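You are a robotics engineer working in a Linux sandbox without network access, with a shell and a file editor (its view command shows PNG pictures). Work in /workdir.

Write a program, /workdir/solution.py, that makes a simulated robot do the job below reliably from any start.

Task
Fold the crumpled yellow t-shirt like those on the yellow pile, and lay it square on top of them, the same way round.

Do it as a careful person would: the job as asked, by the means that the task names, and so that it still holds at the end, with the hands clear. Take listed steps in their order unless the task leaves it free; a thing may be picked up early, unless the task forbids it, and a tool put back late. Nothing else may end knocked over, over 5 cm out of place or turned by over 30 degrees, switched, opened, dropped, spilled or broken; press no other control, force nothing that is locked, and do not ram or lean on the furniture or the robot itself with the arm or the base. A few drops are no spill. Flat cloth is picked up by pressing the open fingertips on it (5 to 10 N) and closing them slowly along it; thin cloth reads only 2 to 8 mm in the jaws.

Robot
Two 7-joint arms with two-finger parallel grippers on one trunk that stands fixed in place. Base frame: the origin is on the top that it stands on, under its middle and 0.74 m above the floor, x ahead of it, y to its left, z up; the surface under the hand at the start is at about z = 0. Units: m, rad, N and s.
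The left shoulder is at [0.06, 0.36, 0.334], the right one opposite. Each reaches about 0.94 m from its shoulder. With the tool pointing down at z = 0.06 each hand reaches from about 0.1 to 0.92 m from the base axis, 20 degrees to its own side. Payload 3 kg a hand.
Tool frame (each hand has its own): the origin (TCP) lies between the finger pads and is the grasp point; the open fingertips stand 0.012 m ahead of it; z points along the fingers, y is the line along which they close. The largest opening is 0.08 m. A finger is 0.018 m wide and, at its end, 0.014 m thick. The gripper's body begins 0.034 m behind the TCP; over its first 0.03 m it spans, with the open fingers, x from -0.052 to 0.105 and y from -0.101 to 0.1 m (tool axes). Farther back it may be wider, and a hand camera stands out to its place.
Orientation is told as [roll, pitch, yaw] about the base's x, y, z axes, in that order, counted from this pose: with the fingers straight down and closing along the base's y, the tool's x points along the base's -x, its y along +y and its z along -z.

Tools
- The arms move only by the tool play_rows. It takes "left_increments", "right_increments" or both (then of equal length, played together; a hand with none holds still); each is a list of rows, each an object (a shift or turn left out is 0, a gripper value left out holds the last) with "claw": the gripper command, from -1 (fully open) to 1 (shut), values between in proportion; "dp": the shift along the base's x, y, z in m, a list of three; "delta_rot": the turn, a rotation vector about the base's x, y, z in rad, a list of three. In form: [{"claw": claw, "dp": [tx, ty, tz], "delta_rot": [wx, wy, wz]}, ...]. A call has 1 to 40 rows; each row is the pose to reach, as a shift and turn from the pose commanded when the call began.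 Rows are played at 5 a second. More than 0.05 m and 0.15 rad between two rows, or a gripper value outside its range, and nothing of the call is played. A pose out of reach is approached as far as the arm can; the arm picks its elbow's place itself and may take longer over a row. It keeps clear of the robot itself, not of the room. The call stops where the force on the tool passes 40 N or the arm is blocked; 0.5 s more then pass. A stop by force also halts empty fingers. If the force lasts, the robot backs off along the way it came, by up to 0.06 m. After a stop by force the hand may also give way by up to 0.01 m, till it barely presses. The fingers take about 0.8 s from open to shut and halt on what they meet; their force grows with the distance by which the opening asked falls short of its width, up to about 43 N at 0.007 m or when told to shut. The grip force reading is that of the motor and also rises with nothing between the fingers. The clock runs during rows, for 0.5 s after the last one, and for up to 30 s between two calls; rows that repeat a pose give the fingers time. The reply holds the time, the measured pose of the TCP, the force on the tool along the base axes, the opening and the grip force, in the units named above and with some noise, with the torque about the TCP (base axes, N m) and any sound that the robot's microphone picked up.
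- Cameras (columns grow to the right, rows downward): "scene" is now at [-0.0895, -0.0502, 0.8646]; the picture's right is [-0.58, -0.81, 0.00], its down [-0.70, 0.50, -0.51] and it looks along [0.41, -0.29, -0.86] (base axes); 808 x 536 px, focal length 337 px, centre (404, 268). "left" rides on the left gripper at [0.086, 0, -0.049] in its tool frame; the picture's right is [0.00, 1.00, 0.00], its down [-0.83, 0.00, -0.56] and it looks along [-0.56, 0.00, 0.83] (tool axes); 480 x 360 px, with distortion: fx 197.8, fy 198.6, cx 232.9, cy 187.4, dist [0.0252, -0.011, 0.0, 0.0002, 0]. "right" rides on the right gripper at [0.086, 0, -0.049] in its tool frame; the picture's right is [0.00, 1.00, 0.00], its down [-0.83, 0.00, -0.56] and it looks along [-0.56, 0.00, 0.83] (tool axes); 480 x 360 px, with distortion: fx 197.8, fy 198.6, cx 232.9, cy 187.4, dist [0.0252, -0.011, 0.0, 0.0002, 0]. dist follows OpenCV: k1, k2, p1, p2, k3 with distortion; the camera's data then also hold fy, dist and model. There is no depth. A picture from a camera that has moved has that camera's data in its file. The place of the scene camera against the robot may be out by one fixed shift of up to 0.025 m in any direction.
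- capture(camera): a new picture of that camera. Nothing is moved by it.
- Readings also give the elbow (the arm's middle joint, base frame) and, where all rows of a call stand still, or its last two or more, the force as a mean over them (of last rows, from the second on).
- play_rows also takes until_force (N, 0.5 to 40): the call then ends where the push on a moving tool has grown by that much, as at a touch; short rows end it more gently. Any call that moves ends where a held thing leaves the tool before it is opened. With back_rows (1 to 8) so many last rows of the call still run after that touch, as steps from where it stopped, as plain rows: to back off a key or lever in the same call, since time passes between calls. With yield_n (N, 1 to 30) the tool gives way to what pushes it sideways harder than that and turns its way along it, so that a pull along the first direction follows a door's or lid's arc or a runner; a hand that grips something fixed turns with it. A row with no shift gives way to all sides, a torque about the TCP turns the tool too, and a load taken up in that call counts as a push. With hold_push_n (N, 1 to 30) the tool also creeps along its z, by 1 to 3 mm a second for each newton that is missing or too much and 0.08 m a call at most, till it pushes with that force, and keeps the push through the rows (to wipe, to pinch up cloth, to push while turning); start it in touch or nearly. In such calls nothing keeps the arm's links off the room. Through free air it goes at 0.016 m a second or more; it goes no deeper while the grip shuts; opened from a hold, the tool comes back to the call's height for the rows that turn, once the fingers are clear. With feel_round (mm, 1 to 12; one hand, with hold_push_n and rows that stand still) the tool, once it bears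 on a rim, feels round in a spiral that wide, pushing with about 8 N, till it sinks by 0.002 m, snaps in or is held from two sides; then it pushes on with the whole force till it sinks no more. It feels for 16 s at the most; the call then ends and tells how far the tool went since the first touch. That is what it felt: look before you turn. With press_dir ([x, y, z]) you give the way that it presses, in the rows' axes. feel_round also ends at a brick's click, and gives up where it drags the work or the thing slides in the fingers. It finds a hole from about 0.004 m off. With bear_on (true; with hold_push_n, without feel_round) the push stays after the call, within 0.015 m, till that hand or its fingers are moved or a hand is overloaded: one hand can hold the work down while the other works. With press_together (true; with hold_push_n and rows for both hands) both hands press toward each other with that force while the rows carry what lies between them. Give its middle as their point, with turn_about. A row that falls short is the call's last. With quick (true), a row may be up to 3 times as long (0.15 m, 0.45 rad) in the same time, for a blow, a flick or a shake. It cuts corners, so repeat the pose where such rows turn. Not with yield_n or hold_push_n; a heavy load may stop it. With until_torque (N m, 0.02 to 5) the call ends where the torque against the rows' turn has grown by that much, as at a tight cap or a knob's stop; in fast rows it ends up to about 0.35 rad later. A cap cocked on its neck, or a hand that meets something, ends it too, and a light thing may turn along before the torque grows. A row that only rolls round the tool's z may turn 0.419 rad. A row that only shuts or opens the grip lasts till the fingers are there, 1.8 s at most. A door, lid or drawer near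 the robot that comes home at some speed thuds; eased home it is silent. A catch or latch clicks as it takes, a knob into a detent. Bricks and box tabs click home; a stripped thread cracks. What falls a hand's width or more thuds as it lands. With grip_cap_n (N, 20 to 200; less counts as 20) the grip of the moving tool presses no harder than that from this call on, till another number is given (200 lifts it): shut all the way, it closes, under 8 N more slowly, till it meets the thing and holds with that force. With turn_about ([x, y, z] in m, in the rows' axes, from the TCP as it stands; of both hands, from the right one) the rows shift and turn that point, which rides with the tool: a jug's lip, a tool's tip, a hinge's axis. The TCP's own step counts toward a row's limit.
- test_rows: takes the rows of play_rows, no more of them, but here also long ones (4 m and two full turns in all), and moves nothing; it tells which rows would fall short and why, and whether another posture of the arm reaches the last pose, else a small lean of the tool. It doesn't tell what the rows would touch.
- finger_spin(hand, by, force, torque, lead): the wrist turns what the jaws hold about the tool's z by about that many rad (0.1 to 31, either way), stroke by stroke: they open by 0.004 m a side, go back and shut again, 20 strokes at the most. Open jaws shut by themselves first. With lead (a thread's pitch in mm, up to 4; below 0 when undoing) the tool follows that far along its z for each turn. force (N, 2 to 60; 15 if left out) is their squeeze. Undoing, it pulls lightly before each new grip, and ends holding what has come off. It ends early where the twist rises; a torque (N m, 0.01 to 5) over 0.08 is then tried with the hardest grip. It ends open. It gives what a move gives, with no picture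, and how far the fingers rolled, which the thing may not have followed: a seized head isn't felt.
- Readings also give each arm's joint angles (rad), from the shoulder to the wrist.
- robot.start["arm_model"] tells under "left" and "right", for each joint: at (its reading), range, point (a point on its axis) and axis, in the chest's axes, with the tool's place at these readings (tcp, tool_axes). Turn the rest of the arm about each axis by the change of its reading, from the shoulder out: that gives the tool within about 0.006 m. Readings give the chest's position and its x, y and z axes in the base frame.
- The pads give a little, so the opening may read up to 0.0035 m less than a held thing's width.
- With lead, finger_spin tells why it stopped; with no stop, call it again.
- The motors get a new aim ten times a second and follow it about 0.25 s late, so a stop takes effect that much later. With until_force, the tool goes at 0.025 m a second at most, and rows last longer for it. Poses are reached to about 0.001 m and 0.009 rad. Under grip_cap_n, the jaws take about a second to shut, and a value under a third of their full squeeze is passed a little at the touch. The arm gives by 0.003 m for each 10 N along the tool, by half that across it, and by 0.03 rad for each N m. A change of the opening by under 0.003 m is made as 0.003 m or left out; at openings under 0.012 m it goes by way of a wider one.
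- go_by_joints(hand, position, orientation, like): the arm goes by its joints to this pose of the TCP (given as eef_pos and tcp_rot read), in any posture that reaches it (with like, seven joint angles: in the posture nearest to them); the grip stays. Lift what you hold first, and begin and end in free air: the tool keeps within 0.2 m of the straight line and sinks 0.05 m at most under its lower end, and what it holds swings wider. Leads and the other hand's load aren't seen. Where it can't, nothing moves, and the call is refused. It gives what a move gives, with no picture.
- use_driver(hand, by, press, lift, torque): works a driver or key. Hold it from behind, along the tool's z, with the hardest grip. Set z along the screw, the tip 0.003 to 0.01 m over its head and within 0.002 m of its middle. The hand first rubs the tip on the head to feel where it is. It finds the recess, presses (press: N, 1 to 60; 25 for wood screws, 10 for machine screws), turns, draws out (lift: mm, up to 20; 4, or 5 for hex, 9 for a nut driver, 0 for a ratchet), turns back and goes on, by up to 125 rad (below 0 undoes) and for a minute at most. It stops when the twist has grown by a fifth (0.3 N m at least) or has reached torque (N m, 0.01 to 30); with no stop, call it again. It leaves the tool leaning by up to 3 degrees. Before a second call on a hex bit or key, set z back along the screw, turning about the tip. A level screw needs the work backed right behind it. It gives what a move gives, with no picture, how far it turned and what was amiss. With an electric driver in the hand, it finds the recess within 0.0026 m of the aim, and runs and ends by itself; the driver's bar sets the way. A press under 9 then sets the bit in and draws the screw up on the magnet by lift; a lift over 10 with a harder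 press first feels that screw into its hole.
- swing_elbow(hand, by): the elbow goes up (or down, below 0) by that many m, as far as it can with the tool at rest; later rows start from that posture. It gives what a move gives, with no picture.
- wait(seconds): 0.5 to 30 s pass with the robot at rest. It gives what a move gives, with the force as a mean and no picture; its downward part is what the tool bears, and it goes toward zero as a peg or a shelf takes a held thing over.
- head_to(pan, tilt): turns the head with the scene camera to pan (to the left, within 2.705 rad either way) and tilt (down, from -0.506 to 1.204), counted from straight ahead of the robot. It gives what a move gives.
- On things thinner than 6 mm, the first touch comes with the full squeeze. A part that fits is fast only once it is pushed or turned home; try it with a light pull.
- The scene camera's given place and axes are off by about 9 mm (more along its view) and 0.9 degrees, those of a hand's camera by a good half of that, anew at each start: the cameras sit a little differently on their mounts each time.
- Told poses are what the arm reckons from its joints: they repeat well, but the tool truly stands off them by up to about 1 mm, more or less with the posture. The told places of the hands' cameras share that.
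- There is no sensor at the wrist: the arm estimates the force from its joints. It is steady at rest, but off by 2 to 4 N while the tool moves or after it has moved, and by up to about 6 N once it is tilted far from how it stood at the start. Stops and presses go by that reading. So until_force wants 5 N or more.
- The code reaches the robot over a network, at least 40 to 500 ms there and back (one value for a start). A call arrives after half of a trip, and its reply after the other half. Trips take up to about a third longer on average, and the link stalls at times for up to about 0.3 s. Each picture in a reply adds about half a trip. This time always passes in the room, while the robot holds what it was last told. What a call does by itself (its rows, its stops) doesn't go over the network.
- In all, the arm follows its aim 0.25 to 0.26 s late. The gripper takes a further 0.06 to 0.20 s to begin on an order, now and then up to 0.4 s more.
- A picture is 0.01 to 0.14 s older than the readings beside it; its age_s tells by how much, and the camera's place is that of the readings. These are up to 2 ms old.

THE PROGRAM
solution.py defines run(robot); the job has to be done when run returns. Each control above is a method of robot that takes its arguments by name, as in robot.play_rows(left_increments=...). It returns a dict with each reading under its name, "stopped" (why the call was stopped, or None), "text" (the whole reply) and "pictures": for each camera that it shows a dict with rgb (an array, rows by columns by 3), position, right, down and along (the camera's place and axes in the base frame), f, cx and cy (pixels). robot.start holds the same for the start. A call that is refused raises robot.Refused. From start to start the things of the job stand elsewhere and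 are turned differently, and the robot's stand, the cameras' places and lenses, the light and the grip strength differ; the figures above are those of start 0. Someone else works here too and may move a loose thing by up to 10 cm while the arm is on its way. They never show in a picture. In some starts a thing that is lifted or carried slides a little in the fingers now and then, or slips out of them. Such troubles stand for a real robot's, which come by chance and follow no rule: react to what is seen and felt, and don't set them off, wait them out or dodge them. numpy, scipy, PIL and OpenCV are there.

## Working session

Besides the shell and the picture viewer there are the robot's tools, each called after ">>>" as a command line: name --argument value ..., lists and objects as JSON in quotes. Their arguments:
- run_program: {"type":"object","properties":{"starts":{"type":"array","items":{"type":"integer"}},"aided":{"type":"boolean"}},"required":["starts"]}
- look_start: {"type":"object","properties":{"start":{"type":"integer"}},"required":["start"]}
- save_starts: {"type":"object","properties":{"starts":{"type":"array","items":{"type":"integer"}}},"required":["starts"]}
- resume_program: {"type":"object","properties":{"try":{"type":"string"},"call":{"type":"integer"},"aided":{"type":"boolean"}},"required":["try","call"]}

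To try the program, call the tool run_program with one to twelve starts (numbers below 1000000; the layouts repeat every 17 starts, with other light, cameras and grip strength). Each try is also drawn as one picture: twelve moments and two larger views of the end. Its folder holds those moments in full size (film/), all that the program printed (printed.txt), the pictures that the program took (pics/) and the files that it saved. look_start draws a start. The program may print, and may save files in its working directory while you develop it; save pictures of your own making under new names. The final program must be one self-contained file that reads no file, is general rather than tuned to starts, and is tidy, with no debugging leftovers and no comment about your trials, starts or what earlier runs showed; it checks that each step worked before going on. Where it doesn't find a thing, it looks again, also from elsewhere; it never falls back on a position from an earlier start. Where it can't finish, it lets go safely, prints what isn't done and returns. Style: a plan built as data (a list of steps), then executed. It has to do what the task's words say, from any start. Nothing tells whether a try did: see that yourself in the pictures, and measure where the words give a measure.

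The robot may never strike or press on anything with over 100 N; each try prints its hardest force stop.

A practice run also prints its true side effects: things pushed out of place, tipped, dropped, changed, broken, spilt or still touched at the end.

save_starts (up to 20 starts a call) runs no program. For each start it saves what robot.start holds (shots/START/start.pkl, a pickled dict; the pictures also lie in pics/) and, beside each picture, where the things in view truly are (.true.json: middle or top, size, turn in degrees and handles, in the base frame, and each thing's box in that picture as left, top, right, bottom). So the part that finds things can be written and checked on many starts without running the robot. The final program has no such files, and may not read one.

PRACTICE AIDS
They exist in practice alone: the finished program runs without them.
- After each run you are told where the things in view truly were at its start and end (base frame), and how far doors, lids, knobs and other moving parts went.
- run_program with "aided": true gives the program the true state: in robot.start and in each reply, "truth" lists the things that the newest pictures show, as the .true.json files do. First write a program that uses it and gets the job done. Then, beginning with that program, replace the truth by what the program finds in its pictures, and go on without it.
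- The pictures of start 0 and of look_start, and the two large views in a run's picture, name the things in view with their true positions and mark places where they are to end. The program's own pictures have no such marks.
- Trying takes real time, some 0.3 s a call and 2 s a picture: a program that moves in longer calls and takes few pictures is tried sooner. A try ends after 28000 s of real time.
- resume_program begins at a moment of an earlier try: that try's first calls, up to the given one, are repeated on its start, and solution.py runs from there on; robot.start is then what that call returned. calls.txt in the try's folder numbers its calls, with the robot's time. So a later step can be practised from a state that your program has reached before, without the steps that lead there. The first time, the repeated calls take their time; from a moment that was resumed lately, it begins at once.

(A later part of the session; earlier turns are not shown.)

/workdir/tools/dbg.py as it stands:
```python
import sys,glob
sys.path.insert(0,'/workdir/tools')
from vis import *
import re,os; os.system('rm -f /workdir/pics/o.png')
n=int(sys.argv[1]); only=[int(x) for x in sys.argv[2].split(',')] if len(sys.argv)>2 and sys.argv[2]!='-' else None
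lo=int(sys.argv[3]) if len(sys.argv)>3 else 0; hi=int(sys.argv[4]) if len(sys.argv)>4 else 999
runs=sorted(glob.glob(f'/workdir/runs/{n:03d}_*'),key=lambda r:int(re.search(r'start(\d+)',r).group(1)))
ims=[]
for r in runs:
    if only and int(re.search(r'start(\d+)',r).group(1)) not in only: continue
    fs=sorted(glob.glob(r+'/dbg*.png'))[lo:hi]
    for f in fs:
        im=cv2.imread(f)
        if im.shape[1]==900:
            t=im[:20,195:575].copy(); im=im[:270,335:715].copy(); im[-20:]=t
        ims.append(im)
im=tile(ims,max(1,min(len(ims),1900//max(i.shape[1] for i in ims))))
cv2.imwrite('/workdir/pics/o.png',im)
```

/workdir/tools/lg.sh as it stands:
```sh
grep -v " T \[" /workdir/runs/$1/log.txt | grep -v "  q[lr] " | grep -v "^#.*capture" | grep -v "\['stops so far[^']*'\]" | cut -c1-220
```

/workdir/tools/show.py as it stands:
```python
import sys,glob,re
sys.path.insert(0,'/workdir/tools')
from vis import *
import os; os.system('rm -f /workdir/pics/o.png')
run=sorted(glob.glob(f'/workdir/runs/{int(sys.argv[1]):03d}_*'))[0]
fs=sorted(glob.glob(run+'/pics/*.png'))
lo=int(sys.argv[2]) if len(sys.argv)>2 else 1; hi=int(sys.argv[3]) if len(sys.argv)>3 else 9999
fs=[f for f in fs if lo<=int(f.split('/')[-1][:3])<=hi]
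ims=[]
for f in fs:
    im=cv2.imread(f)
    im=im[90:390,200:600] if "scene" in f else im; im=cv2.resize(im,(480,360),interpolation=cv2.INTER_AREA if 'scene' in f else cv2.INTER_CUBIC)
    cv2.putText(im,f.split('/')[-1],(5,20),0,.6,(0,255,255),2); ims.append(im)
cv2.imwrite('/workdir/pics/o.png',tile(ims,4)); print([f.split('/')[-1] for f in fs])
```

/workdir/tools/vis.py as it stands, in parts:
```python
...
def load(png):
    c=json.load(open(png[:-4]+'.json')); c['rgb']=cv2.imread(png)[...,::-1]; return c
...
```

```bash
cd /workdir && ls runs | head -100; ls runs/034_start16 runs/034_start16/pics | head -60; cat tools/vis.py tools/zoom.py; cat runs/034_start16/solution.py 2>/dev/null | tail -30; nproc; free -g
```

```text
002_start1
003_start4
004_start4
005_start4
006_start0
006_start1
006_start10
006_start11
006_start12
006_start15
006_start16
006_start2
006_start4
006_start5
007_start10
007_start12
007_start16
007_start4
007_start5
007_start9
008_start0
008_start10
008_start16
008_start4
008_start5
008_start9
009_start16
010_start0
010_start10
010_start16
010_start4
010_start5
010_start9
011_start10
011_start16
011_start3
011_start4
011_start5
011_start9
012_start16
013_start16
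014_start16
015_start9
016_start16
017_start16
018_start16
019_start16
020_start16
021_start16
022_start16
023_start16
024_start16
025_start16
026_start16
027_start16
028_start16
029_start16
030_start16
031_start16
032_start16
033_start16
034_start16
035_start16
036_start16
runs/034_start16:
calls.txt
dbg00.png
dbg01.png
film
film.png
log.txt
mounts.pkl
pics
printed.txt
solution.py
survey.pkl

runs/034_start16/pics:
147_left.json
147_left.png
149_left.json
149_left.png
151_left.json
151_left.png
154_left.json
154_left.png
156_left.json
156_left.png
158_left.json
158_left.png
160_left.json
160_left.png
162_left.json
162_left.png
import cv2, numpy as np, pickle, json
def project(cam, P):
    P=np.asarray(P,float); d=P-np.asarray(cam['position'])
    z=d@np.asarray(cam['along']); x=d@np.asarray(cam['right'])/z; y=d@np.asarray(cam['down'])/z
    if 'dist' in cam:
        k1,k2,p1,p2,k3=cam['dist']; r2=x*x+y*y; r2c=np.minimum(r2,3.0)
        k=1+k1*r2c+k2*r2c**2+k3*r2c**3
        x,y=x*k+2*p1*x*y+p2*(r2+2*x*x), y*k+p1*(r2+2*y*y)+2*p2*x*y
    u=cam['cx']+cam['f']*x; v=cam['cy']+cam.get('fy',cam['f'])*y
    u=np.where(z>0.01,u,-1e4)
    return np.stack([u,v],-1)
def ortho(cam, xr=(-0.35,0.55), yr=(-0.9,0.9), res=0.002, z=0.0, grid=True):
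    xs=np.arange(xr[1],xr[0],-res); ys=np.arange(yr[1],yr[0],-res)
    X,Y=np.meshgrid(xs,ys,indexing='ij')
    uv=project(cam,np.stack([X,Y,X*0+z],-1)).astype(np.float32)
    im=cv2.remap(np.ascontiguousarray(cam['rgb'][...,::-1]),uv[...,0],uv[...,1],cv2.INTER_CUBIC)
    if grid:
        o=im.copy()
        for x in np.arange(np.ceil(xr[0]*10),np.floor(xr[1]*10)+1)/10:
            r=int(round((xr[1]-x)/res)); cv2.line(o,(0,r),(im.shape[1],r),(255,255,255),1); cv2.putText(im,f'{x:.1f}',(2,r-2),0,.4,(255,255,255));cv2.putText(o,f'{x:.1f}',(2,r-2),0,.4,(255,255,255))
        for y in np.arange(np.ceil(yr[0]*10),np.floor(yr[1]*10)+1)/10:
            c=int(round((yr[1]-y)/res)); cv2.line(o,(c,0),(c,im.shape[0]),(255,255,255),1); cv2.putText(im,f'{y:.1f}',(c+2,12),0,.4,(255,255,255));cv2.putText(o,f'{y:.1f}',(c+2,12),0,.4,(255,255,255))
        im=cv2.addWeighted(im,.75,o,.25,0)
    return im
def load(png):
    c=json.load(open(png[:-4]+'.json')); c['rgb']=cv2.imread(png)[...,::-1]; return c
def tile(ims,n):
    h=max(i.shape[0] for i in ims); w=max(i.shape[1] for i in ims)
    ims=[cv2.copyMakeBorder(i,0,h-i.shape[0],0,w-i.shape[1],0) for i in ims]
    while len(ims)%n: ims.append(ims[0]*0)
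    return np.vstack([np.hstack(ims[k:k+n]) for k in range(0,len(ims),n)])
# zoom.py MOUNTRUN z xlo xhi ylo yhi png...  -> calibrated top views with a grid
import sys,pickle,glob; sys.path.insert(0,'/workdir/tools')
from vis import *
exec(open('/workdir/src/motion.py').read()); exec(open('/workdir/src/vision.py').read())
def top(png,mounts,z,xr,yr,res=0.001):
    n=png[:-4].split('_')[-1]; pic=load(png); v=View(n,pic,mounts[n])
    xs=np.arange(xr[1],xr[0],-res); ys=np.arange(yr[1],yr[0],-res)
    uv=v.pixels(np.stack(np.meshgrid(xs,ys,indexing='ij'),-1),z).astype(np.float32)
    im=cv2.remap(np.ascontiguousarray(pic['rgb'][...,::-1]),uv[...,0],uv[...,1],cv2.INTER_CUBIC); o=im.copy()
    for x in np.arange(np.ceil(xr[0]*20),np.floor(xr[1]*20)+1)/20:
        r=int(round((xr[1]-x)/res)); cv2.line(o,(0,r),(im.shape[1],r),(255,255,255),1)
        for I in (im,o): cv2.putText(I,f'{x:.2f}',(2,r-2),0,.4,(255,255,255))
    for y in np.arange(np.ceil(yr[0]*20),np.floor(yr[1]*20)+1)/20:
        c=int(round((yr[1]-y)/res)); cv2.line(o,(c,0),(c,im.shape[0]),(255,255,255),1)
        for I in (im,o): cv2.putText(I,f'{y:.2f}',(c+2,12),0,.35,(255,255,255))
    im=cv2.addWeighted(im,.85,o,.15,0); cv2.putText(im,'/'.join(png.split('/')[-3::2]),(40,im.shape[0]-8),0,.5,(0,255,255))
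    return im
if __name__=='__main__':
    a=sys.argv; z,x0,x1,y0,y1=map(float,a[2:7])
    ims=[top(p,pickle.load(open((f'/workdir/runs/{a[1]}' if a[1]!='-' else p.split('/pics')[0])+'/mounts.pkl','rb')),z,(x0,x1),(y0,y1)) for p in a[7:]]
    im=tile(ims,min(len(ims),max(1,1900//ims[0].shape[1])))
    cv2.imwrite('/workdir/pics/o.png',im)
    def lay(s, p, half, hang, pile, turn, pitch, end_z=0.035):
        a = s.a; top = 0.042; spl = dict(left=0.3, right=0.3); half += 0.003; H = hang+top+0.035
        a.to(s.side_by_side(p+[-0.02,0], 0.08, half, -0.9, spl), speed=0.15)
        a.to(s.side_by_side(p+[-0.08,0], H, half, -0.2, spl), speed=0.15).rest(0.2)
        log('why', a.play()); s.shots()
        u = direction(turn); far = pile+0.1145*u; spl = dict(left=0.6, right=0.65)
        start = far-0.005*u
        a.to(s.side_by_side(start, H, half, 0, spl, turn), speed=0.2).rest(1.0)
        log('why', a.play()); s.shots()
        a.to(s.side_by_side(start, hang+top+0.008, half, 0, spl, turn), speed=0.1)
        run = hang-(0.0 if pitch > 0 else 0.02)
        for f in (0.25,0.5,0.75,1.0):
            a.to(s.side_by_side(start-u*run*f, top+end_z+(1-f)*(hang+0.008-end_z), half, pitch*f, spl, turn), speed=0.1)
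            if f == 0.5: log('why', a.play()); s.shots()
        log('why', a.rest(0.2).play()); s.shots()
        a.rest(0.4, {h: 0.03 for h in HANDS})
        if pitch > 0: a.to({h: g.shifted(-0.025*u, 0.012) for h, g in a.goal.items()}, speed=0.08)
        a.to({h: g.shifted((0,0.02*SIDE[h]), 0.06) for h, g in a.goal.items()}, speed=0.2)
        a.to({'right': Pose((0.40, -0.1), 0.26, YAW['right']), 'left': Pose((0.40, pile[1]+0.1), 0.26, YAW['left'])}, speed=0.5)
        log('why', a.play())

def run(robot):
    x = X(robot, '011_start16'); a = x.a; h = 'left'
    c = np.array([0.312, 0.478]); lean = (-0.8, 0)
    for dy, z in ((0.0, 0.079), (-0.03, 0.076)):
        a.to({h: Pose(c+[0.0,dy], 0.12, 0, lean)}, speed=0.4, opening={h: 0.08}).to({h: Pose(c+[-0.015,dy], z, 0, lean)}, speed=0.15).rest(0.2).play(); x.shot(h)
        a.to({h: Pose(c+[-0.06,dy], z, 0, lean)}, speed=0.08).play(); x.shot(h)
        a.to({h: Pose(c+[-0.115,dy], z, 0, lean)}, speed=0.08).play(); x.shot(h)
        a.to({h: Pose(c+[-0.115,dy], z+0.04, 0, lean)}, speed=0.15)
        x.print_pose(c, 0.06)
2
               total        used        free      shared  buff/cache   available
Mem:               3           0           3           0           0           3
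Swap:              0           0           0
```

View /workdir/start0/pics/000_scene.png

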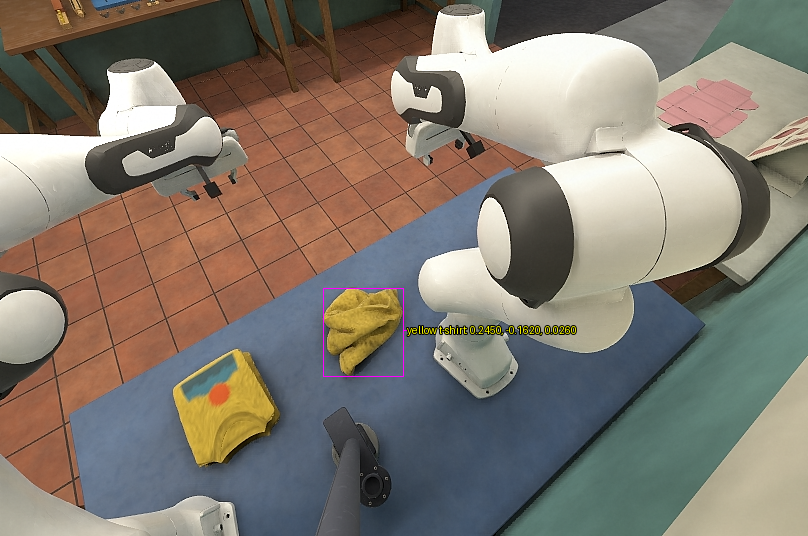

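```bash
cd /workdir && for r in 011_start16 012_start16 013_start16 014_start16 015_start9 016_start16 024_start16 025_start16 026_start16 030_start16; do echo "=== $r"; awk '/^def run/{p=1} p' runs/$r/solution.py; done
```

```text
=== 011_start16
def run(robot):
    x = X(robot); x.survey(); x.unfold(3)
=== 012_start16
def run(robot):
    x = X(robot, '011_start16'); x.a.goal = {h: Pose(g.xy, g.z, g.yaw) for h,g in x.a.goal.items()}
    v, d, err = x.fit([np.array([0.2,0.186]), np.array([0.2,-0.186])])
    x.fold_b(d); x.shots()
    x.cross1(1); x.rect('bundle', 0.015); x.shots()
=== 013_start16
def run(robot):
    x = X(robot, '011_start16')
    v, d, err = x.fit([np.array([0.2,0.186]), np.array([0.2,-0.186])])
    x.fold_b(v, d); x.shots(); x.rect('strip')
=== 014_start16
def run(robot):
    x = X(robot, '011_start16')
    v, d, err = x.fit([np.array([0.2,0.186]), np.array([0.2,-0.186])])
    x.fold_b(v, d); x.shots(); x.rect('strip')
=== 015_start9
def run(robot):
    x = X(robot, '011_start9'); s = x
    v, d, err = x.fit([np.array([0.2,0.186]), np.array([0.2,-0.186])])
    pick = s.fold_line(d); xy = pick[1][np.argsort(-pick[1][:,1])]
    along = unit(xy[0]-xy[1]); turn = heading(along) - math.pi/2
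    s.pinch({h: (p, across(along)) for h, p in zip(HANDS, xy)}, gap=0.03, z=0.013, yaws={h: YAW[h]+turn for h in HANDS})
    ends = s.spread(np.linalg.norm(xy[0]-xy[1]), 'right', True)
    v, d, err = s.fit(ends)
    x.fold_b(v, d); x.shots(); x.rect('strip')
=== 016_start16
def run(robot):
    x = X(robot, '011_start16')
    v, d, err = x.fit([np.array([0.2,0.186]), np.array([0.2,-0.186])])
    x.fold_b(v, d); x.cross(); x.end_of('bundle', 0.015); x.shots()
=== 024_start16
def run(robot):
    x = X(robot, '011_start16'); end = END
    x.cross(end, 0.028 if end > 0 else 0.0); x.shots()
    mid, u, half, L, c = x.end_of('bundle', 0.015, np.array([0,-end]))
    x.slide('left', c, (0.33,0.05), -math.pi/2, wrap(-heading(u)) if end > 0 else wrap(math.pi-heading(u)))
    x.overview(0.05); x.clear(); x.shots()
END = 1
=== 025_start16
def run(robot):
    x = X(robot, '011_start16'); end = 1
    x.cross(end, 0.04)
    mid, u, half, L, c = x.end_of('bundle', 0.015, np.array([0,-end]))
    x.slide('left', c, (x.edge+0.04-(mid-c)@u,0.0), -math.pi/2, wrap(-heading(u)))
    pile, turn = x.print_pose(x.pc, 0.04)
    x.slide('left', pile, (0.385,0.47), 0, -turn, top=0.042, force=7)
    pile, turn = x.print_pose((0.385,0.47), 0.04); x.clear()
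    x.lay(*x.clip_end(), pile, turn, 0.4)
    x.print_pose(pile, 0.065); x.shots()
=== 026_start16
def run(robot):
    x = X(robot, '011_start16'); a = x.a; h = 'left'
    mid, u, half, L, c = x.end_of('bundle', 0.015, np.array([0,-1]))
    x.slide('left', c, (x.edge+0.04-half,0.22), -math.pi/2, 0)
    m = x.overview((0.42,0.22)).map(0.01); cloth = blobs(m.cloth, 0.01)[0]; pts = MAP_XY[cloth]; y = (pts[:,1].max()+pts[:,1].min())/2+0.005
    p = np.array([x.edge+0.016, y]); Y = math.pi/2
    a.to({h: Pose(p+[0.02,0], 0.14, Y, (-1,0)), 'right': Pose((0.36,-0.1),0.2,YAW['right'],(0,0.5))}, speed=0.5, opening={h:0.07})
    a.to({h: Pose(p+[0.045,0], 0.025, Y, (-1,0))}).rest(0.2).to({h: Pose(p, 0.011, Y, (-1,0))}, speed=0.1).rest(0.2).play(); x.shots()
    x.close([h], 0.07); x.shots()
    hang = 0.19-0.025; top = 0.042
    a.to({h: Pose(p+[-0.02,0], 0.08, Y, (-0.9,0))}, speed=0.15).rest(0.2).play(); x.shots()
    a.to({h: Pose(p+[-0.07,0], hang+top+0.045, Y, (0,0))}, speed=0.15).rest(0.6).play(); x.shots()
    s = x.pc+[0,-0.09]
    a.to({h: Pose(s, hang+top+0.045, 0)}, speed=0.2).rest(0.6).play(); x.shot('left')
    a.to({h: Pose(s, hang+top+0.015, 0)}, speed=0.1).to({h: Pose(s+[0,hang], top+0.04, 0, (0,-0.7))}, speed=0.1).rest(0.2).play(); x.shot('left')
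    a.rest(0.4, {h:0.03}).to({h: a.goal[h].shifted((0,0.04),0.02)}, speed=0.08).to({h: a.goal[h].at(0.16)})
    x.overview(x.pc)
=== 030_start16
def run(robot):
    x = X(robot, '011_start16'); a = x.a; h = 'left'; Y = YAW[h]
    pile, th = x.print_pose(x.pc, 0.042)
    x.clear()
    mid, u, half, L, c = x.end_of('overhang', 0.008, np.array([1.0,0]))
    p = np.array([x.edge+0.013, mid[1]]); hang = L-(mid[0]-p[0]); log('hang', hang)
    a.to({h: Q(p+[0.02,0], 0.14, -1), 'right': Pose((0.44,-0.2),0.2,YAW['right'],(0,0.5))}, speed=0.5, opening={h:0.07})
    a.to({h: Q(p+[0.05,0], 0.02, -0.95)}).rest(0.2).to({h: Q(p, 0.009, -1)}, speed=0.1).rest(0.2); go(a)
    x.close([h], 0.07); x.shots()
    top = 0.042; H = hang+top+0.04
    a.to({h: Q(p+[-0.02,0], 0.08, -0.9)}, speed=0.15)
    a.to({h: Q(p+[-0.07,0], H, 0)}, speed=0.15).rest(0.6).play(); x.shots()
    start = pile+[0.1145,0]
    go(a.to({h: Q(start+[0.005,0], H, 0), 'right': Pose((0.30,0.25),0.2,YAW['right'],(0,0.7))}, speed=0.2).rest(1.0)); x.shot('left'); x.shot('right')
    a.to({h: Q(start+[0.005,0], hang+top+0.008, 0)}, speed=0.1)
    h_end = 0.05; end = pile+[-0.1145+0.035+h_end-0.013-0.005, 0]
    for f in (0.25,0.5,0.75,1.0):
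        a.to({h: Q(start+f*(end-start), top+h_end+0.005+(1-f)*(hang+0.003-h_end), 0.3*f)}, speed=0.1)
    go(a.rest(0.2)); x.shot('left'); x.shot('right')
    go(a.rest(1.0, {h: 0.07})); x.shot('left'); x.shot('right')
    a.to({h: a.goal[h].shifted((-0.02,0), 0.0)}, speed=0.1).to({h: a.goal[h].shifted((0,0.0), 0.1)}, speed=0.3)
    x.print_pose(pile, 0.06); x.shot('right')
```

```bash
cd /workdir && cat runs/034_start16/calls.txt | cut -c1-110 | head -150; cat runs/034_start16/printed.txt | head; python3 tools/dbg.py 11
```

```text
1 1.5 s head_to
2 3.3 s play_rows
3 3.3 s capture
4 3.4 s capture
5 6.1 s play_rows
6 6.1 s capture
7 6.2 s capture
8 6.3 s capture
9 8.1 s capture
10 8.2 s capture
11 8.4 s capture
12 11.5 s play_rows
13 12.9 s play_rows
14 18.0 s play_rows
15 18.1 s capture
16 18.2 s capture
17 21.0 s play_rows
18 22.1 s play_rows
19 25.1 s play_rows
20 25.1 s capture
21 31.0 s play_rows
22 31.0 s capture
23 33.4 s play_rows
24 34.5 s go_by_joints
25 35.8 s go_by_joints
26 35.8 s capture
27 39.1 s play_rows
28 41.0 s play_rows
29 43.4 s play_rows
30 43.4 s capture
31 49.3 s play_rows
32 49.3 s capture
33 51.7 s play_rows
34 53.0 s go_by_joints
35 54.2 s go_by_joints
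36 54.3 s capture
37 58.5 s play_rows
38 59.9 s play_rows
39 62.3 s play_rows
40 63.9 s play_rows
41 68.9 s play_rows
42 71.7 s play_rows
43 72.9 s go_by_joints
44 73.0 s capture
45 79.0 s play_rows
46 85.2 s play_rows
47 85.3 s capture
48 85.4 s capture
49 85.5 s capture
50 88.7 s play_rows
51 88.8 s capture
52 88.9 s capture
53 89.0 s capture
54 89.1 s capture
55 92.8 s play_rows
56 92.9 s capture
57 93.0 s capture
58 93.1 s capture
59 98.9 s play_rows
60 98.9 s capture
61 101.3 s play_rows
62 102.7 s play_rows
63 109.5 s play_rows
64 109.6 s capture
65 111.6 s play_rows
66 113.5 s play_rows
67 117.9 s play_rows
68 118.0 s capture
69 120.3 s play_rows
70 121.6 s go_by_joints
71 124.1 s play_rows
72 124.2 s capture
73 128.1 s play_rows
74 131.1 s play_rows
75 133.2 s play_rows
76 135.2 s play_rows
77 136.2 s play_rows
78 137.3 s play_rows
79 138.6 s play_rows
80 140.1 s play_rows
81 143.5 s play_rows
82 143.5 s capture
83 145.8 s play_rows
84 146.9 s go_by_joints
85 147.0 s capture
86 150.2 s play_rows
87 150.3 s capture
88 150.4 s capture
89 150.5 s capture
90 156.9 s play_rows
91 157.0 s capture
92 157.1 s capture
93 157.2 s capture
94 164.0 s play_rows
95 164.1 s capture
96 164.2 s capture
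97 164.3 s capture
98 166.5 s play_rows
99 166.6 s capture
100 166.7 s capture
101 166.8 s capture
102 169.2 s play_rows
103 169.2 s capture
104 169.3 s capture
105 169.4 s capture
106 171.8 s play_rows
107 171.9 s capture
108 172.0 s capture
109 172.1 s capture
110 173.1 s play_rows
111 173.2 s capture
112 173.3 s capture
113 173.4 s capture
114 177.4 s play_rows
115 179.1 s play_rows
116 179.2 s capture
117 180.4 s play_rows
118 180.5 s capture
119 181.9 s play_rows
120 182.0 s capture
121 184.0 s play_rows
122 184.0 s capture
123 185.9 s play_rows
124 186.0 s capture
125 187.2 s play_rows
126 187.2 s capture
127 188.6 s play_rows
128 188.7 s capture
129 190.7 s play_rows
130 190.8 s capture
```

View /workdir/pics/o.png

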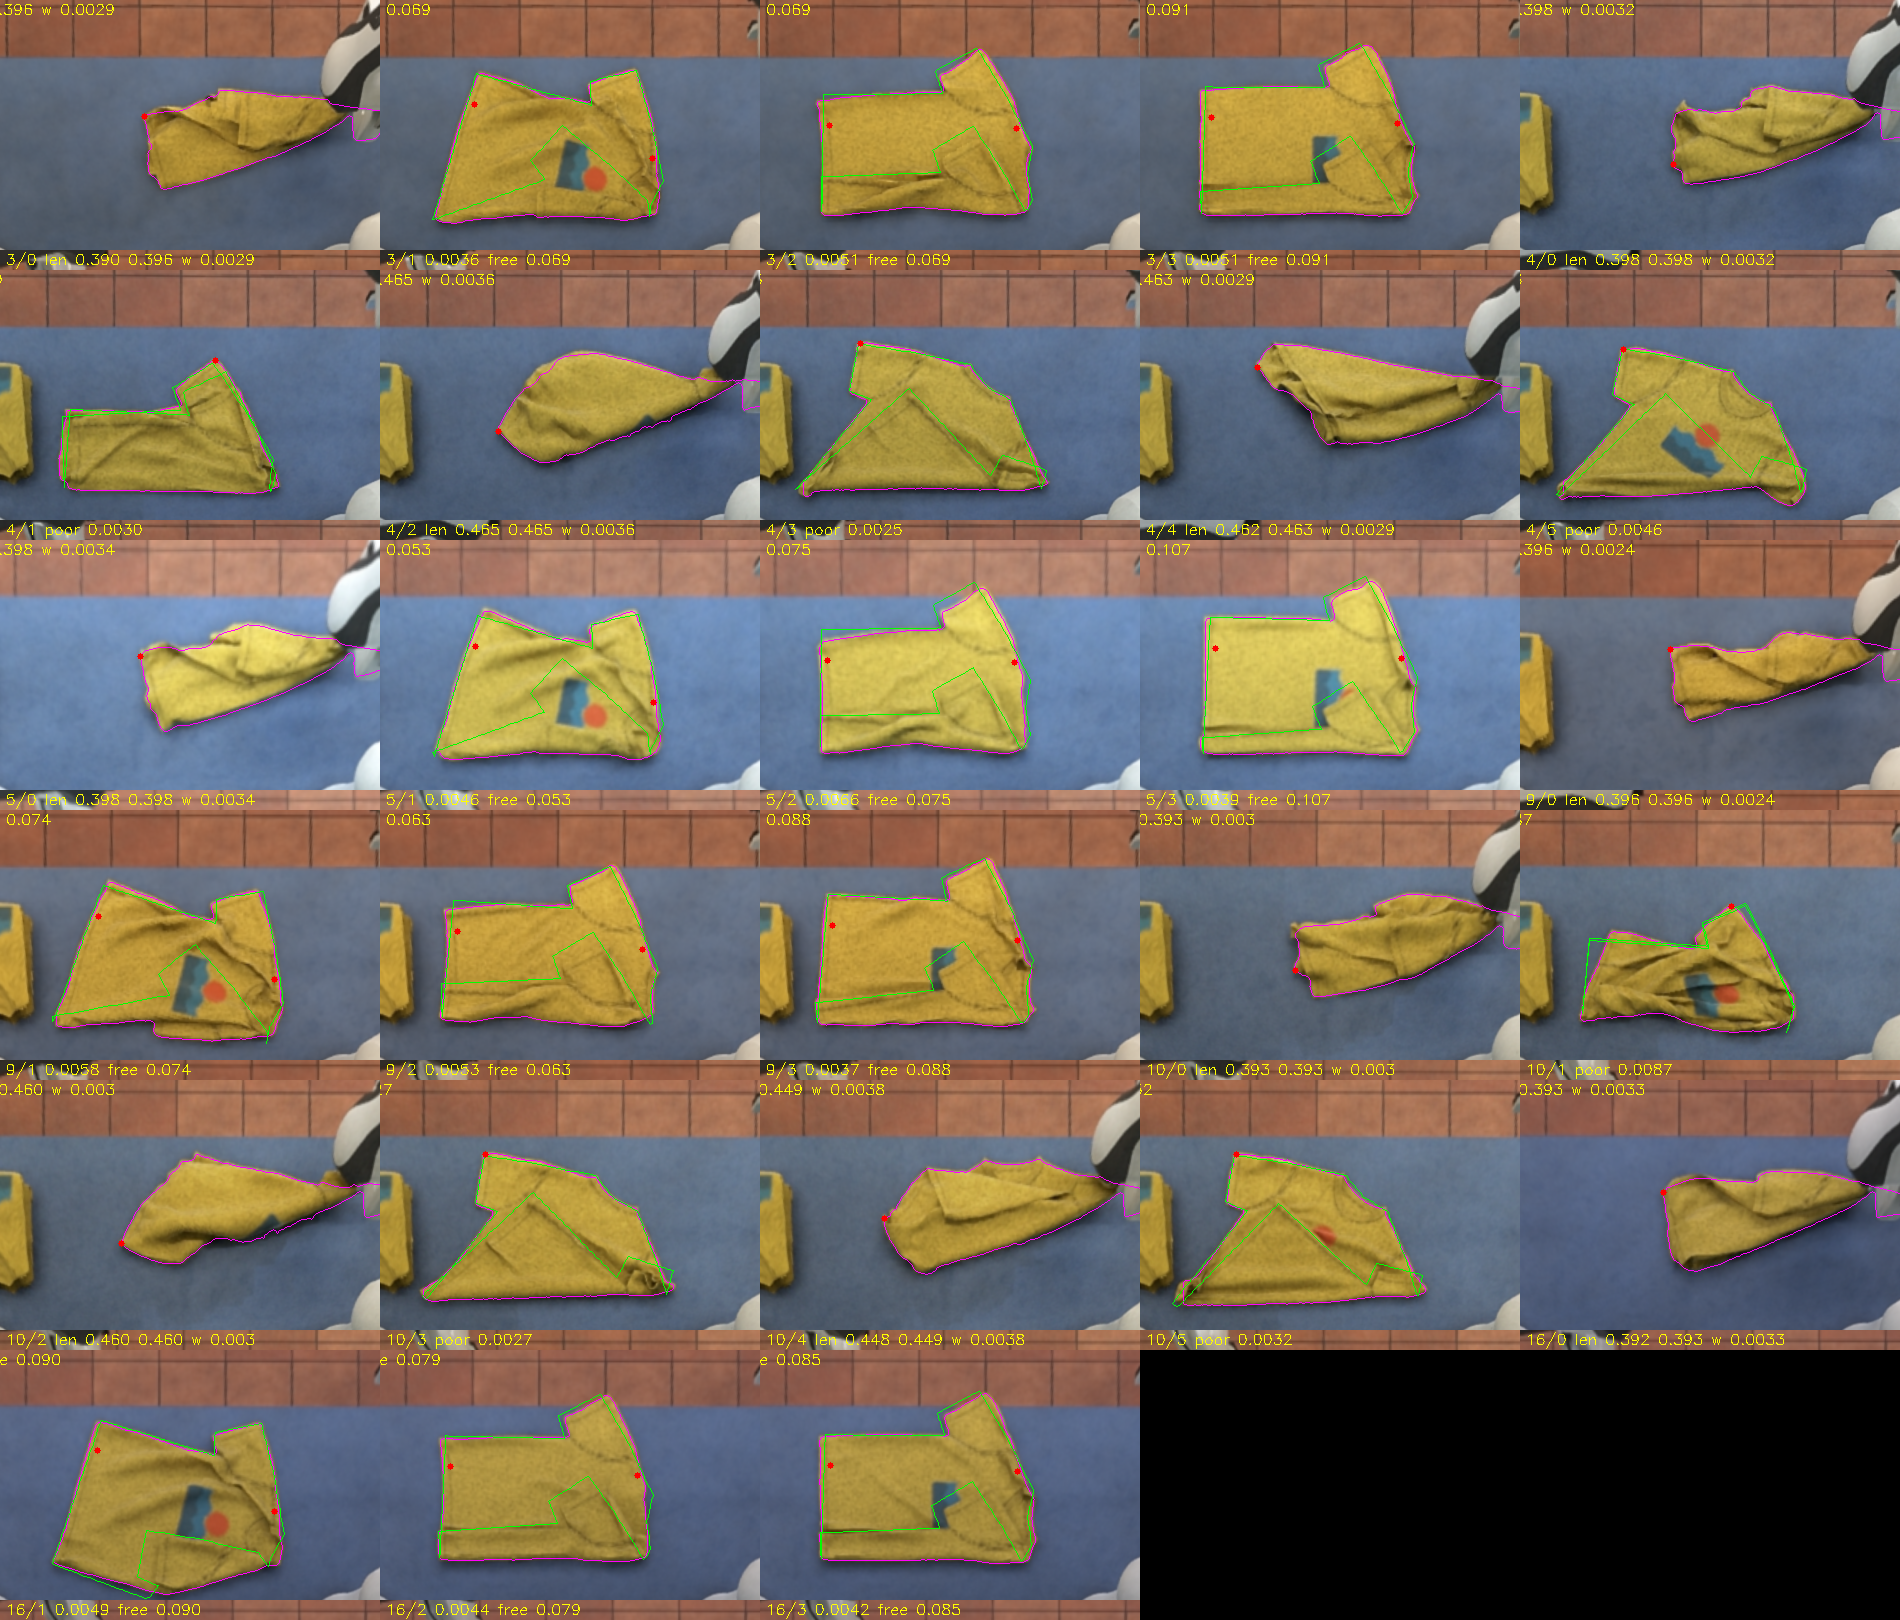

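```bash
cd /workdir && sh tools/lg.sh 036_start16 | head -50; python3 - <<'E'
import json,glob
for n in range(17):
    t={}
    for f in glob.glob(f'/workdir/shots/{n}/pics/*.true.json'):
        d=json.load(open(f)); d=d if isinstance(d,list) else d.get('things',d)
        for x in d: t[x['name']]=x
    print(n,[(k,v.get('centre'),v.get('yaw')) for k,v in t.items()])
E
```

```text
#1 play_rows  real 3 clock 194.5 
      l [0.308, 0.37, 0.0178] [-0.253, 0.393, -1.618] F[-1.8, -0.2, 1.4] w0.0 g19.2
      r [0.4203, -0.4198, 0.2498] [-0.001, -0.005, 1.571] F[-0.8, -1.4, -0.5] w0.0695 g0.2
#3 play_rows  real 20 clock 198.0 
      l [0.3086, 0.4224, 0.018] [-0.281, 0.391, -1.628] F[-0.3, 0.8, 1.0] w0.0 g19.4
[([0.317, 0.522, 0.031], 91.0), ([0.302, 0.527, 0.01], 90.0)]
#5 play_rows  real 35 clock 200.4 
      l [0.3081, 0.4626, 0.018] [-0.271, 0.389, -1.625] F[-1.5, 0.5, 2.7] w0.0 g18.9
[([0.316, 0.562, 0.031], 91.0), ([0.301, 0.567, 0.01], 90.0)]
#7 play_rows  real 51 clock 202.5 
      l [0.3083, 0.5023, 0.0176] [-0.23, 0.389, -1.611] F[-1.9, -1.5, 0.5] w0.0 g19.3
[([0.315, 0.602, 0.031], 92.0), ([0.3, 0.607, 0.01], 90.0)]
#9 play_rows  real 67 clock 204.4 
      l [0.3086, 0.5425, 0.0179] [-0.128, 0.391, -1.592] F[-0.1, -2.1, 3.3] w0.0 g19.1
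[([0.313, 0.642, 0.031], 91.0), ([0.299, 0.647, 0.01], 89.0)]
#11 play_rows  real 76 clock 208.0 
      l [0.4082, 0.6479, 0.3] [-0.002, 0.548, 0.003] F[-0.4, 0.0, -0.8] w0.0 g19.1
print [0.30460457 0.63567321] -0.11065759370290408
0 [('yellow t-shirt', [0.245, -0.162, 0.026], None)]
1 [('yellow t-shirt', [0.228, -0.074, 0.026], None)]
2 [('yellow t-shirt', [0.286, 0.19, 0.026], None), ('folded yellow t-shirt', [0.295, 0.601, 0.01], 89.0)]
3 [('yellow t-shirt', [0.182, 0.085, 0.026], None), ('folded yellow t-shirt', [0.295, 0.501, 0.01], 89.0)]
4 [('yellow t-shirt', [0.218, -0.042, 0.026], None), ('folded yellow t-shirt', [0.305, 0.355, 0.031], 91.0)]
5 [('yellow t-shirt', [0.249, 0.113, 0.026], None), ('folded yellow t-shirt', [0.295, 0.451, 0.01], 89.0)]
6 [('yellow t-shirt', [0.211, 0.086, 0.026], None), ('folded yellow t-shirt', [0.295, 0.501, 0.01], 89.0)]
7 [('yellow t-shirt', [0.228, 0.086, 0.026], None), ('folded yellow t-shirt', [0.295, 0.451, 0.01], 89.0)]
8 [('yellow t-shirt', [0.208, -0.048, 0.026], None), ('folded yellow t-shirt', [0.295, 0.351, 0.01], 89.0)]
9 [('yellow t-shirt', [0.285, -0.027, 0.026], None), ('folded yellow t-shirt', [0.305, 0.355, 0.031], 91.0)]
10 [('yellow t-shirt', [0.274, -0.002, 0.026], None)]
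11 [('yellow t-shirt', [0.234, -0.103, 0.026], None)]
12 [('yellow t-shirt', [0.231, 0.118, 0.026], None), ('folded yellow t-shirt', [0.295, 0.451, 0.01], 89.0)]
13 [('yellow t-shirt', [0.19, 0.012, 0.026], None), ('folded yellow t-shirt', [0.295, 0.351, 0.01], 89.0)]
14 [('yellow t-shirt', [0.222, 0.037, 0.026], None), ('folded yellow t-shirt', [0.295, 0.451, 0.01], 89.0)]
15 [('yellow t-shirt', [0.214, 0.126, 0.026], None), ('folded yellow t-shirt', [0.295, 0.551, 0.01], 89.0)]
16 [('yellow t-shirt', [0.262, 0.241, 0.026], None), ('folded yellow t-shirt', [0.295, 0.651, 0.01], 89.0)]
```

```bash
cd /workdir && sh tools/lg.sh 031_start16 | cut -c1-170 | head -120
```

```text
#1 play_rows  real 1 clock 124.1 
      l [0.4059, 0.6529, 0.2994] [-0.002, 0.555, -0.007] F[-3.6, 0.4, 1.3] w0.0799 g0.1
print [0.31270324 0.64266833] -0.0
#3 play_rows  real 4 clock 128.1 
      l [0.3078, 0.7648, 0.0211] [-0.003, 0.5, 1.567] F[-0.8, -2.4, -1.9] w0.0799 g0.1
#4 play_rows  real 6 clock 131.1 
      l [0.3073, 0.7438, 0.0212] [0.002, 0.501, 1.566] F[0.3, 1.1, 1.5] w0.0799 g0.1
#5 play_rows  real 8 clock 133.2 
      l [0.3072, 0.714, 0.023] [-0.005, 0.502, 1.567] F[0.2, 2.2, 5.4] w0.0799 g0.2
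#6 play_rows  real 10 clock 135.2 
      l [0.3078, 0.6656, 0.0248] [-0.002, 0.502, 1.569] F[-0.5, 6.5, 11.6] w0.0799 g0.3
#7 play_rows  real 11 clock 136.2 stopped in row 3 (left hand): the force on the tool passed its limit at 40 N (the readings are from after the stop); the commanded pose 
      l [0.3069, 0.6567, 0.0244] [-0.002, 0.504, 1.567] F[-1.1, -0.9, -0.1] w0.0799 g0.1
      ['stops so far: 2, the hardest at 40 N', 'stopped in row 3 (left hand): the force on the tool passed its limit at 40 N (the readings are from after the stop); the c
#8 play_rows  real 12 clock 137.3 stopped in row 3 (left hand): the force on the tool passed its limit at 40 N (the readings are from after the stop); the commanded pose 
      l [0.3074, 0.6464, 0.0259] [-0.004, 0.503, 1.567] F[-1.8, -1.4, -1.8] w0.0799 g0.1
      ['stops so far: 3, the hardest at 40 N', 'stopped in row 3 (left hand): the force on the tool passed its limit at 40 N (the readings are from after the stop); the c
#9 play_rows  real 13 clock 138.6 stopped in row 4 (left hand): the force on the tool passed its limit at 40 N (the readings are from after the stop); the commanded pose 
      l [0.3086, 0.6212, 0.0267] [-0.002, 0.503, 1.567] F[-1.5, -1.7, -1.2] w0.0799 g0.0
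      ['stops so far: 4, the hardest at 40 N', 'stopped in row 4 (left hand): the force on the tool passed its limit at 40 N (the readings are from after the stop); the c
#10 play_rows  real 14 clock 140.1 stopped in row 5 (left hand): the force on the tool passed its limit at 40 N (the readings are from after the stop); the commanded pose
      l [0.3095, 0.5916, 0.0291] [-0.005, 0.502, 1.566] F[-1.6, -2.2, -0.1] w0.0799 g0.1
      ['stops so far: 5, the hardest at 40 N', 'stopped in row 5 (left hand): the force on the tool passed its limit at 40 N (the readings are from after the stop); the c
#11 play_rows  real 16 clock 143.5 
      l [0.4122, 0.4419, 0.3005] [0.005, 0.548, 0.0] F[-3.6, -0.1, -1.3] w0.0799 g0.1
print [0.31770035 0.48165866] 0.043450840888379666
truth [{'name': 'folded yellow t-shirt', 'centre': [0.316, 0.485, 0.031], 'size': [0.189, 0.229, 0.021], 'yaw': 92.0, 'tilt': 0, 'foot_top_z': [0.021, 0.042]}, {'name': '
#13 play_rows  real 18 clock 145.8 
      l [0.4002, 0.2999, 0.26] [0.0, 0.002, -1.574] F[-0.5, 0.4, 1.0] w0.0799 g0.0
      r [0.3998, -0.3002, 0.2597] [-0.004, 0.004, 1.569] F[0.0, -0.5, -1.1] w0.0299 g0.1
#14 go_by_joints  real 18 clock 146.9 
      l [0.4003, 0.3002, 0.2603] [-0.001, 0.0, -1.569] F[-0.3, -0.4, 0.7] w0.0799 g0.0
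      r [0.3998, -0.3003, 0.2598] [-0.005, 0.004, 1.569] F[-0.3, -0.4, -1.2] w0.0299 g0.0
overhang [ 0.44800001 -0.002     ] 0.21599996089935303 0.19200000000000006 [ 0.55199999 -0.003     ]
#16 play_rows  real 23 clock 150.2 
      l [0.5203, 0.0749, 0.0109] [-1.021, -0.159, -1.319] F[-4.3, 2.5, 0.3] w0.0697 g0.0
      r [0.5194, -0.0809, 0.0116] [1.019, -0.161, 1.316] F[1.2, -1.3, 0.1] w0.07 g0.0
why None
#20 play_rows  real 52 clock 156.9 
      l [0.5202, 0.0746, 0.0121] [-1.024, -0.159, -1.32] F[-6.4, 2.8, 3.2] w0.0088 g9.9
      r [0.5201, -0.0806, 0.013] [1.023, -0.16, 1.316] F[0.4, -1.5, 4.5] w0.009 g20.7
#24 play_rows  real 90 clock 164.0 
      l [0.4371, 0.5618, 0.2567] [-0.002, -0.295, -1.572] F[-1.8, -1.0, -1.3] w0.0081 g7.8
      r [0.4368, 0.4013, 0.2567] [0.002, -0.421, 1.574] F[0.6, -1.4, 0.2] w0.0081 g18.2
#28 play_rows  real 105 clock 166.5 
      l [0.3488, 0.5617, 0.1655] [0.0, -0.295, -1.571] F[0.4, -1.4, -1.7] w0.0081 g7.8
      r [0.3485, 0.4018, 0.1661] [0.002, -0.304, 1.569] F[0.4, -1.7, 1.0] w0.0081 g18.0
#32 play_rows  real 123 clock 169.2 
      l [0.2655, 0.5614, 0.1018] [0.0, -0.295, -1.572] F[-0.5, -1.2, -0.9] w0.0081 g8.3
      r [0.2649, 0.4012, 0.102] [0.004, -0.302, 1.571] F[0.4, -0.8, 0.2] w0.0081 g18.2
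#36 play_rows  real 138 clock 171.8 
      l [0.2657, 0.5614, 0.1017] [-0.002, -0.295, -1.572] F[-0.6, -1.0, -0.8] w0.0697 g0.1
      r [0.2653, 0.4012, 0.1018] [0.0, -0.302, 1.571] F[-0.1, -1.2, -0.1] w0.0695 g0.1
why None
#40 play_rows  real 146 clock 173.1 
      l [0.2648, 0.6117, 0.1317] [-0.002, -0.297, -1.571] F[-1.1, -1.3, 0.5] w0.0697 g0.0
      r [0.2649, 0.3507, 0.1318] [-0.002, -0.305, 1.571] F[0.5, -0.3, -0.9] w0.0695 g0.1
#44 play_rows  real 156 clock 177.4 
      l [0.4176, 0.4812, 0.3001] [-0.004, 0.55, -0.003] F[-1.9, 0.2, -0.5] w0.0697 g0.0
      r [0.3597, 0.0996, 0.1993] [0.0, -0.497, 1.573] F[0.2, 0.1, 0.2] w0.0695 g0.1
print [0.31209429 0.4759072 ] -0.09966888789664585
```

```bash
cd /workdir && sh tools/lg.sh 015_start9 | cut -c1-170 | head -60; grep -h "^fit\|^pick" runs/011_start*/log.txt | cut -c1-150
```

```text
fit 0.005872967027825583 [[0.388, 0.121], [0.038, -0.005]] sun 0.001236 sea 0.004452
#2 play_rows  real 10 clock 38.7 
      l [0.4076, 0.1316, 0.0151] [0.003, 0.0, -1.911] F[-1.8, -0.6, 7.6] w0.03 g0.2
      r [0.2818, -0.2173, 0.017] [0.0, 0.286, 1.218] F[0.4, -1.1, 6.1] w0.0297 g0.0
#3 play_rows  real 40 clock 45.0 
      l [0.4077, 0.1321, 0.0152] [0.006, -0.003, -1.913] F[-1.2, -2.7, 6.7] w0.0021 g42.7
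      r [0.2813, -0.2171, 0.0169] [0.002, 0.288, 1.22] F[-2.3, -1.2, 7.1] w0.0048 g4.6
#4 play_rows  real 52 clock 47.4 
      l [0.4201, 0.1862, 0.3802] [0.0, 0.002, -1.569] F[-1.4, -0.7, -1.9] w0.0021 g42.5
      r [0.4197, -0.1859, 0.3801] [0.0, 0.002, 1.567] F[1.6, -1.9, -0.5] w0.0027 g43.3
#6 play_rows  real 57 clock 48.9 
      l [0.4199, 0.1894, 0.3802] [0.0, 0.002, -1.569] F[-0.4, -2.7, 0.0] w0.0021 g43.0
      r [0.42, -0.19, 0.38] [0.0, 0.002, 1.567] F[1.8, -1.2, -0.2] w0.0027 g42.8
#8 play_rows  real 63 clock 50.4 
      l [0.4198, 0.1944, 0.3799] [0.0, 0.002, -1.569] F[-1.1, -3.5, 0.0] w0.0021 g42.9
      r [0.4198, -0.1937, 0.3798] [0.0, 0.002, 1.567] F[1.1, 0.1, -0.1] w0.0027 g42.9
#10 play_rows  real 68 clock 51.8 
      l [0.4201, 0.1983, 0.3797] [0.0, 0.002, -1.569] F[-1.7, -3.9, 0.2] w0.0021 g42.6
      r [0.42, -0.1978, 0.3802] [0.0, 0.002, 1.567] F[0.6, -0.8, 0.2] w0.0027 g43.0
#12 play_rows  real 75 clock 53.3 
      l [0.4202, 0.2014, 0.3805] [0.0, 0.002, -1.569] F[-2.2, -3.6, -0.5] w0.0021 g42.8
      r [0.4201, -0.2021, 0.3801] [0.0, 0.002, 1.567] F[1.9, 0.6, -1.0] w0.0027 g42.7
#14 play_rows  real 80 clock 54.8 
      l [0.42, 0.2057, 0.3802] [0.0, 0.002, -1.569] F[-2.4, -4.3, -0.9] w0.0021 g43.4
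      r [0.4199, -0.2057, 0.3805] [0.0, 0.0, 1.567] F[2.3, -0.1, -2.2] w0.0027 g42.8
#16 play_rows  real 110 clock 60.7 
      l [0.2918, 0.1854, 0.0222] [0.002, 0.305, -1.841] F[0.8, -1.2, -0.1] w0.0021 g42.2
      r [0.1886, -0.185, 0.0232] [0.284, 0.374, 1.356] F[1.7, -1.2, 1.6] w0.0027 g43.2
#18 play_rows  real 118 clock 63.7 
      l [0.4006, 0.2993, 0.2604] [0.0, -0.004, -1.569] F[-2.6, -1.6, -0.1] w0.0399 g0.1
      r [0.3999, -0.2998, 0.2605] [0.005, 0.002, 1.565] F[0.3, -0.4, -1.2] w0.0399 g0.0
#19 go_by_joints  real 121 clock 69.0 
      l [0.4008, 0.2993, 0.2606] [0.0, -0.005, -1.573] F[-2.2, -3.5, 0.5] w0.0399 g0.1
      r [0.4001, -0.2997, 0.2604] [0.004, 0.005, 1.565] F[0.0, -0.3, -1.2] w0.0399 g0.0
#20 go_by_joints  real 122 clock 70.1 
      l [0.4008, 0.2992, 0.2605] [-0.002, -0.005, -1.573] F[-2.1, -3.3, 0.5] w0.0399 g0.0
      r [0.4004, -0.2996, 0.2601] [0.004, 0.004, 1.565] F[0.9, -0.7, -0.6] w0.0399 g0.1
fit 0.004005540593844803 [[0.402, 0.117], [0.024, 0.045]] sun 0.0 sea 0.0
ends {'left': array([0.512, 0.064]), 'right': array([ 0.498, -0.215])} edge 0.5
#22 play_rows  real 127 clock 74.5 
      l [0.5157, 0.0632, 0.0072] [-1.0, -0.002, -1.567] F[-1.6, -0.1, -0.9] w0.0501 g0.0
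      r [0.5154, -0.2141, 0.0074] [1.005, 0.003, 1.575] F[1.9, -0.4, 0.8] w0.0498 g0.0
#26 play_rows  real 134 clock 76.4 
      l [0.5197, 0.0639, 0.0094] [-0.997, -0.004, -1.562] F[4.8, 0.4, 2.2] w0.003 g43.0
      r [0.5197, -0.2149, 0.0082] [0.997, 0.004, 1.571] F[11.2, -1.1, 0.8] w0.0 g31.4
R {'left': np.float64(0.06629070419556726), 'right': np.float64(0.13864893616119567)}
#30 play_rows  real 156 clock 81.9 
      l [0.3951, 0.0955, 0.0241] [0.29, 0.071, -2.086] F[-0.9, -1.1, 1.0] w0.0027 g42.5
      r [0.2551, -0.145, 0.0243] [0.04, 0.119, 1.045] F[-0.5, 1.9, 0.8] w0.0 g30.7
#34 play_rows  real 167 clock 85.1 
      l [0.3997, 0.2995, 0.2603] [-0.004, -0.004, -1.573] F[-0.5, -2.7, 0.2] w0.0297 g0.1
      r [0.3998, -0.2996, 0.2605] [0.006, 0.002, 1.566] F[1.0, -0.9, -0.4] w0.03 g0.1
#35 go_by_joints  real 167 clock 86.2 
      l [0.4, 0.2994, 0.2605] [-0.004, -0.002, -1.573] F[-0.5, -2.5, -0.2] w0.0297 g0.0
      r [0.3999, -0.2999, 0.2603] [0.005, 0.003, 1.564] F[0.9, -1.2, -0.1] w0.03 g0.1
strip [ 0.38184422 -0.04443976] [0.11318457 0.41029394] [ 0.30897011 -0.08523315]
fit 0.008696983136811812 [[0.412, 0.002], [0.021, -0.034]] sun 0.00132 sea 0.0030759999999999997
pick (np.float64(-0.013001036339733901), array([[ 0.30210441,  0.18352512],
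fit 0.0027128198480157197 [[0.422, 0.13], [0.109, -0.207]] sun 0.0 sea 0.0
pick None
fit 0.0031932246516784657 [[0.37, -0.142], [0.078, 0.198]] sun 0.000828 sea 0.0
pick None
fit 0.0049333894602737105 [[0.263, -0.334], [0.001, -0.041]] sun 0.0014919999999999998 sea 0.0043159999999999995
pick (np.float64(0.09001688685393643), array([[ 0.41807996,  0.13451194],
fit 0.004350674862810107 [[0.397, 0.09], [0.025, 0.072]] sun 0.0 sea 0.0
pick (np.float64(0.07905545319198465), array([[ 0.3866281 ,  0.1883563 ],
fit 0.0042250068817297265 [[0.4, 0.093], [0.027, 0.08]] sun 0.0 sea 0.002448
pick (np.float64(0.08511563864738955), array([[ 0.38911775,  0.18841698],
fit 0.003593886652448572 [[0.399, 0.123], [0.025, 0.011]] sun 0.001464 sea 0.0037519999999999997
pick (np.float64(0.06856892098459642), array([[ 0.41043583,  0.14196608],
fit 0.005102423959864508 [[0.401, 0.075], [0.028, 0.069]] sun 0.0 sea 0.0
pick (np.float64(0.06870276283776346), array([[ 0.36884799,  0.19078615],
fit 0.005104168674076713 [[0.401, 0.091], [0.028, 0.078]] sun 0.0 sea 0.002456
pick (np.float64(0.09057163760075931), array([[ 0.38479163,  0.18740181],
fit 0.0030157413142514696 [[0.42, -0.013], [0.023, -0.043]] sun 0.0 sea 0.0
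pick (np.float64(-0.010928272396011195), array([[ 0.26602576,  0.19115118],
fit 0.0024720455451279137 [[0.384, -0.149], [0.079, 0.202]] sun 0.0 sea 0.0
pick None
fit 0.004577402191687913 [[0.432, 0.105], [0.112, -0.227]] sun 0.001488 sea 0.004948
pick None
fit 0.00457525013654273 [[0.404, 0.121], [0.023, 0.003]] sun 0.001392 sea 0.003492
pick (np.float64(0.0530566232442867), array([[ 0.40671659,  0.13972786],
fit 0.006560592193196216 [[0.398, 0.085], [0.025, 0.081]] sun 0.0 sea 0.0
pick (np.float64(0.0747827402168176), array([[ 0.37944567,  0.19472523],
fit 0.003871125955010448 [[0.404, 0.11], [0.032, 0.09]] sun 0.0 sea 0.0029519999999999998
pick (np.float64(0.10696198134019687), array([[ 0.40376563,  0.17952647],
fit 0.005780486102762017 [[0.399, 0.126], [0.026, -0.01]] sun 0.001224 sea 0.004468
pick (np.float64(0.0743420686290254), array([[ 0.40790106,  0.1321564 ],
fit 0.005259823642104901 [[0.402, 0.086], [0.03, 0.049]] sun 0.0 sea 0.0
pick (np.float64(0.06340951490136237), array([[ 0.37775157,  0.1753268 ],
fit 0.0036885465779980245 [[0.393, 0.097], [0.021, 0.066]] sun 0.0 sea 0.001388
pick (np.float64(0.08770437600968208), array([[ 0.38983609,  0.18570892],
```

```bash
cd /workdir && python3 tools/show.py 15 | cut -c1-400
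```

```text
['030_scene.png', '035_scene.png', '037_scene.png', '039_scene.png', '041_scene.png', '043_scene.png', '045_scene.png', '048_scene.png', '053_scene.png', '055_scene.png', '056_left.png', '057_right.png', '059_scene.png', '060_left.png', '061_right.png', '064_scene.png', '065_left.png', '066_right.png', '069_scene.png', '070_left.png', '071_right.png', '072_scene.png']
```

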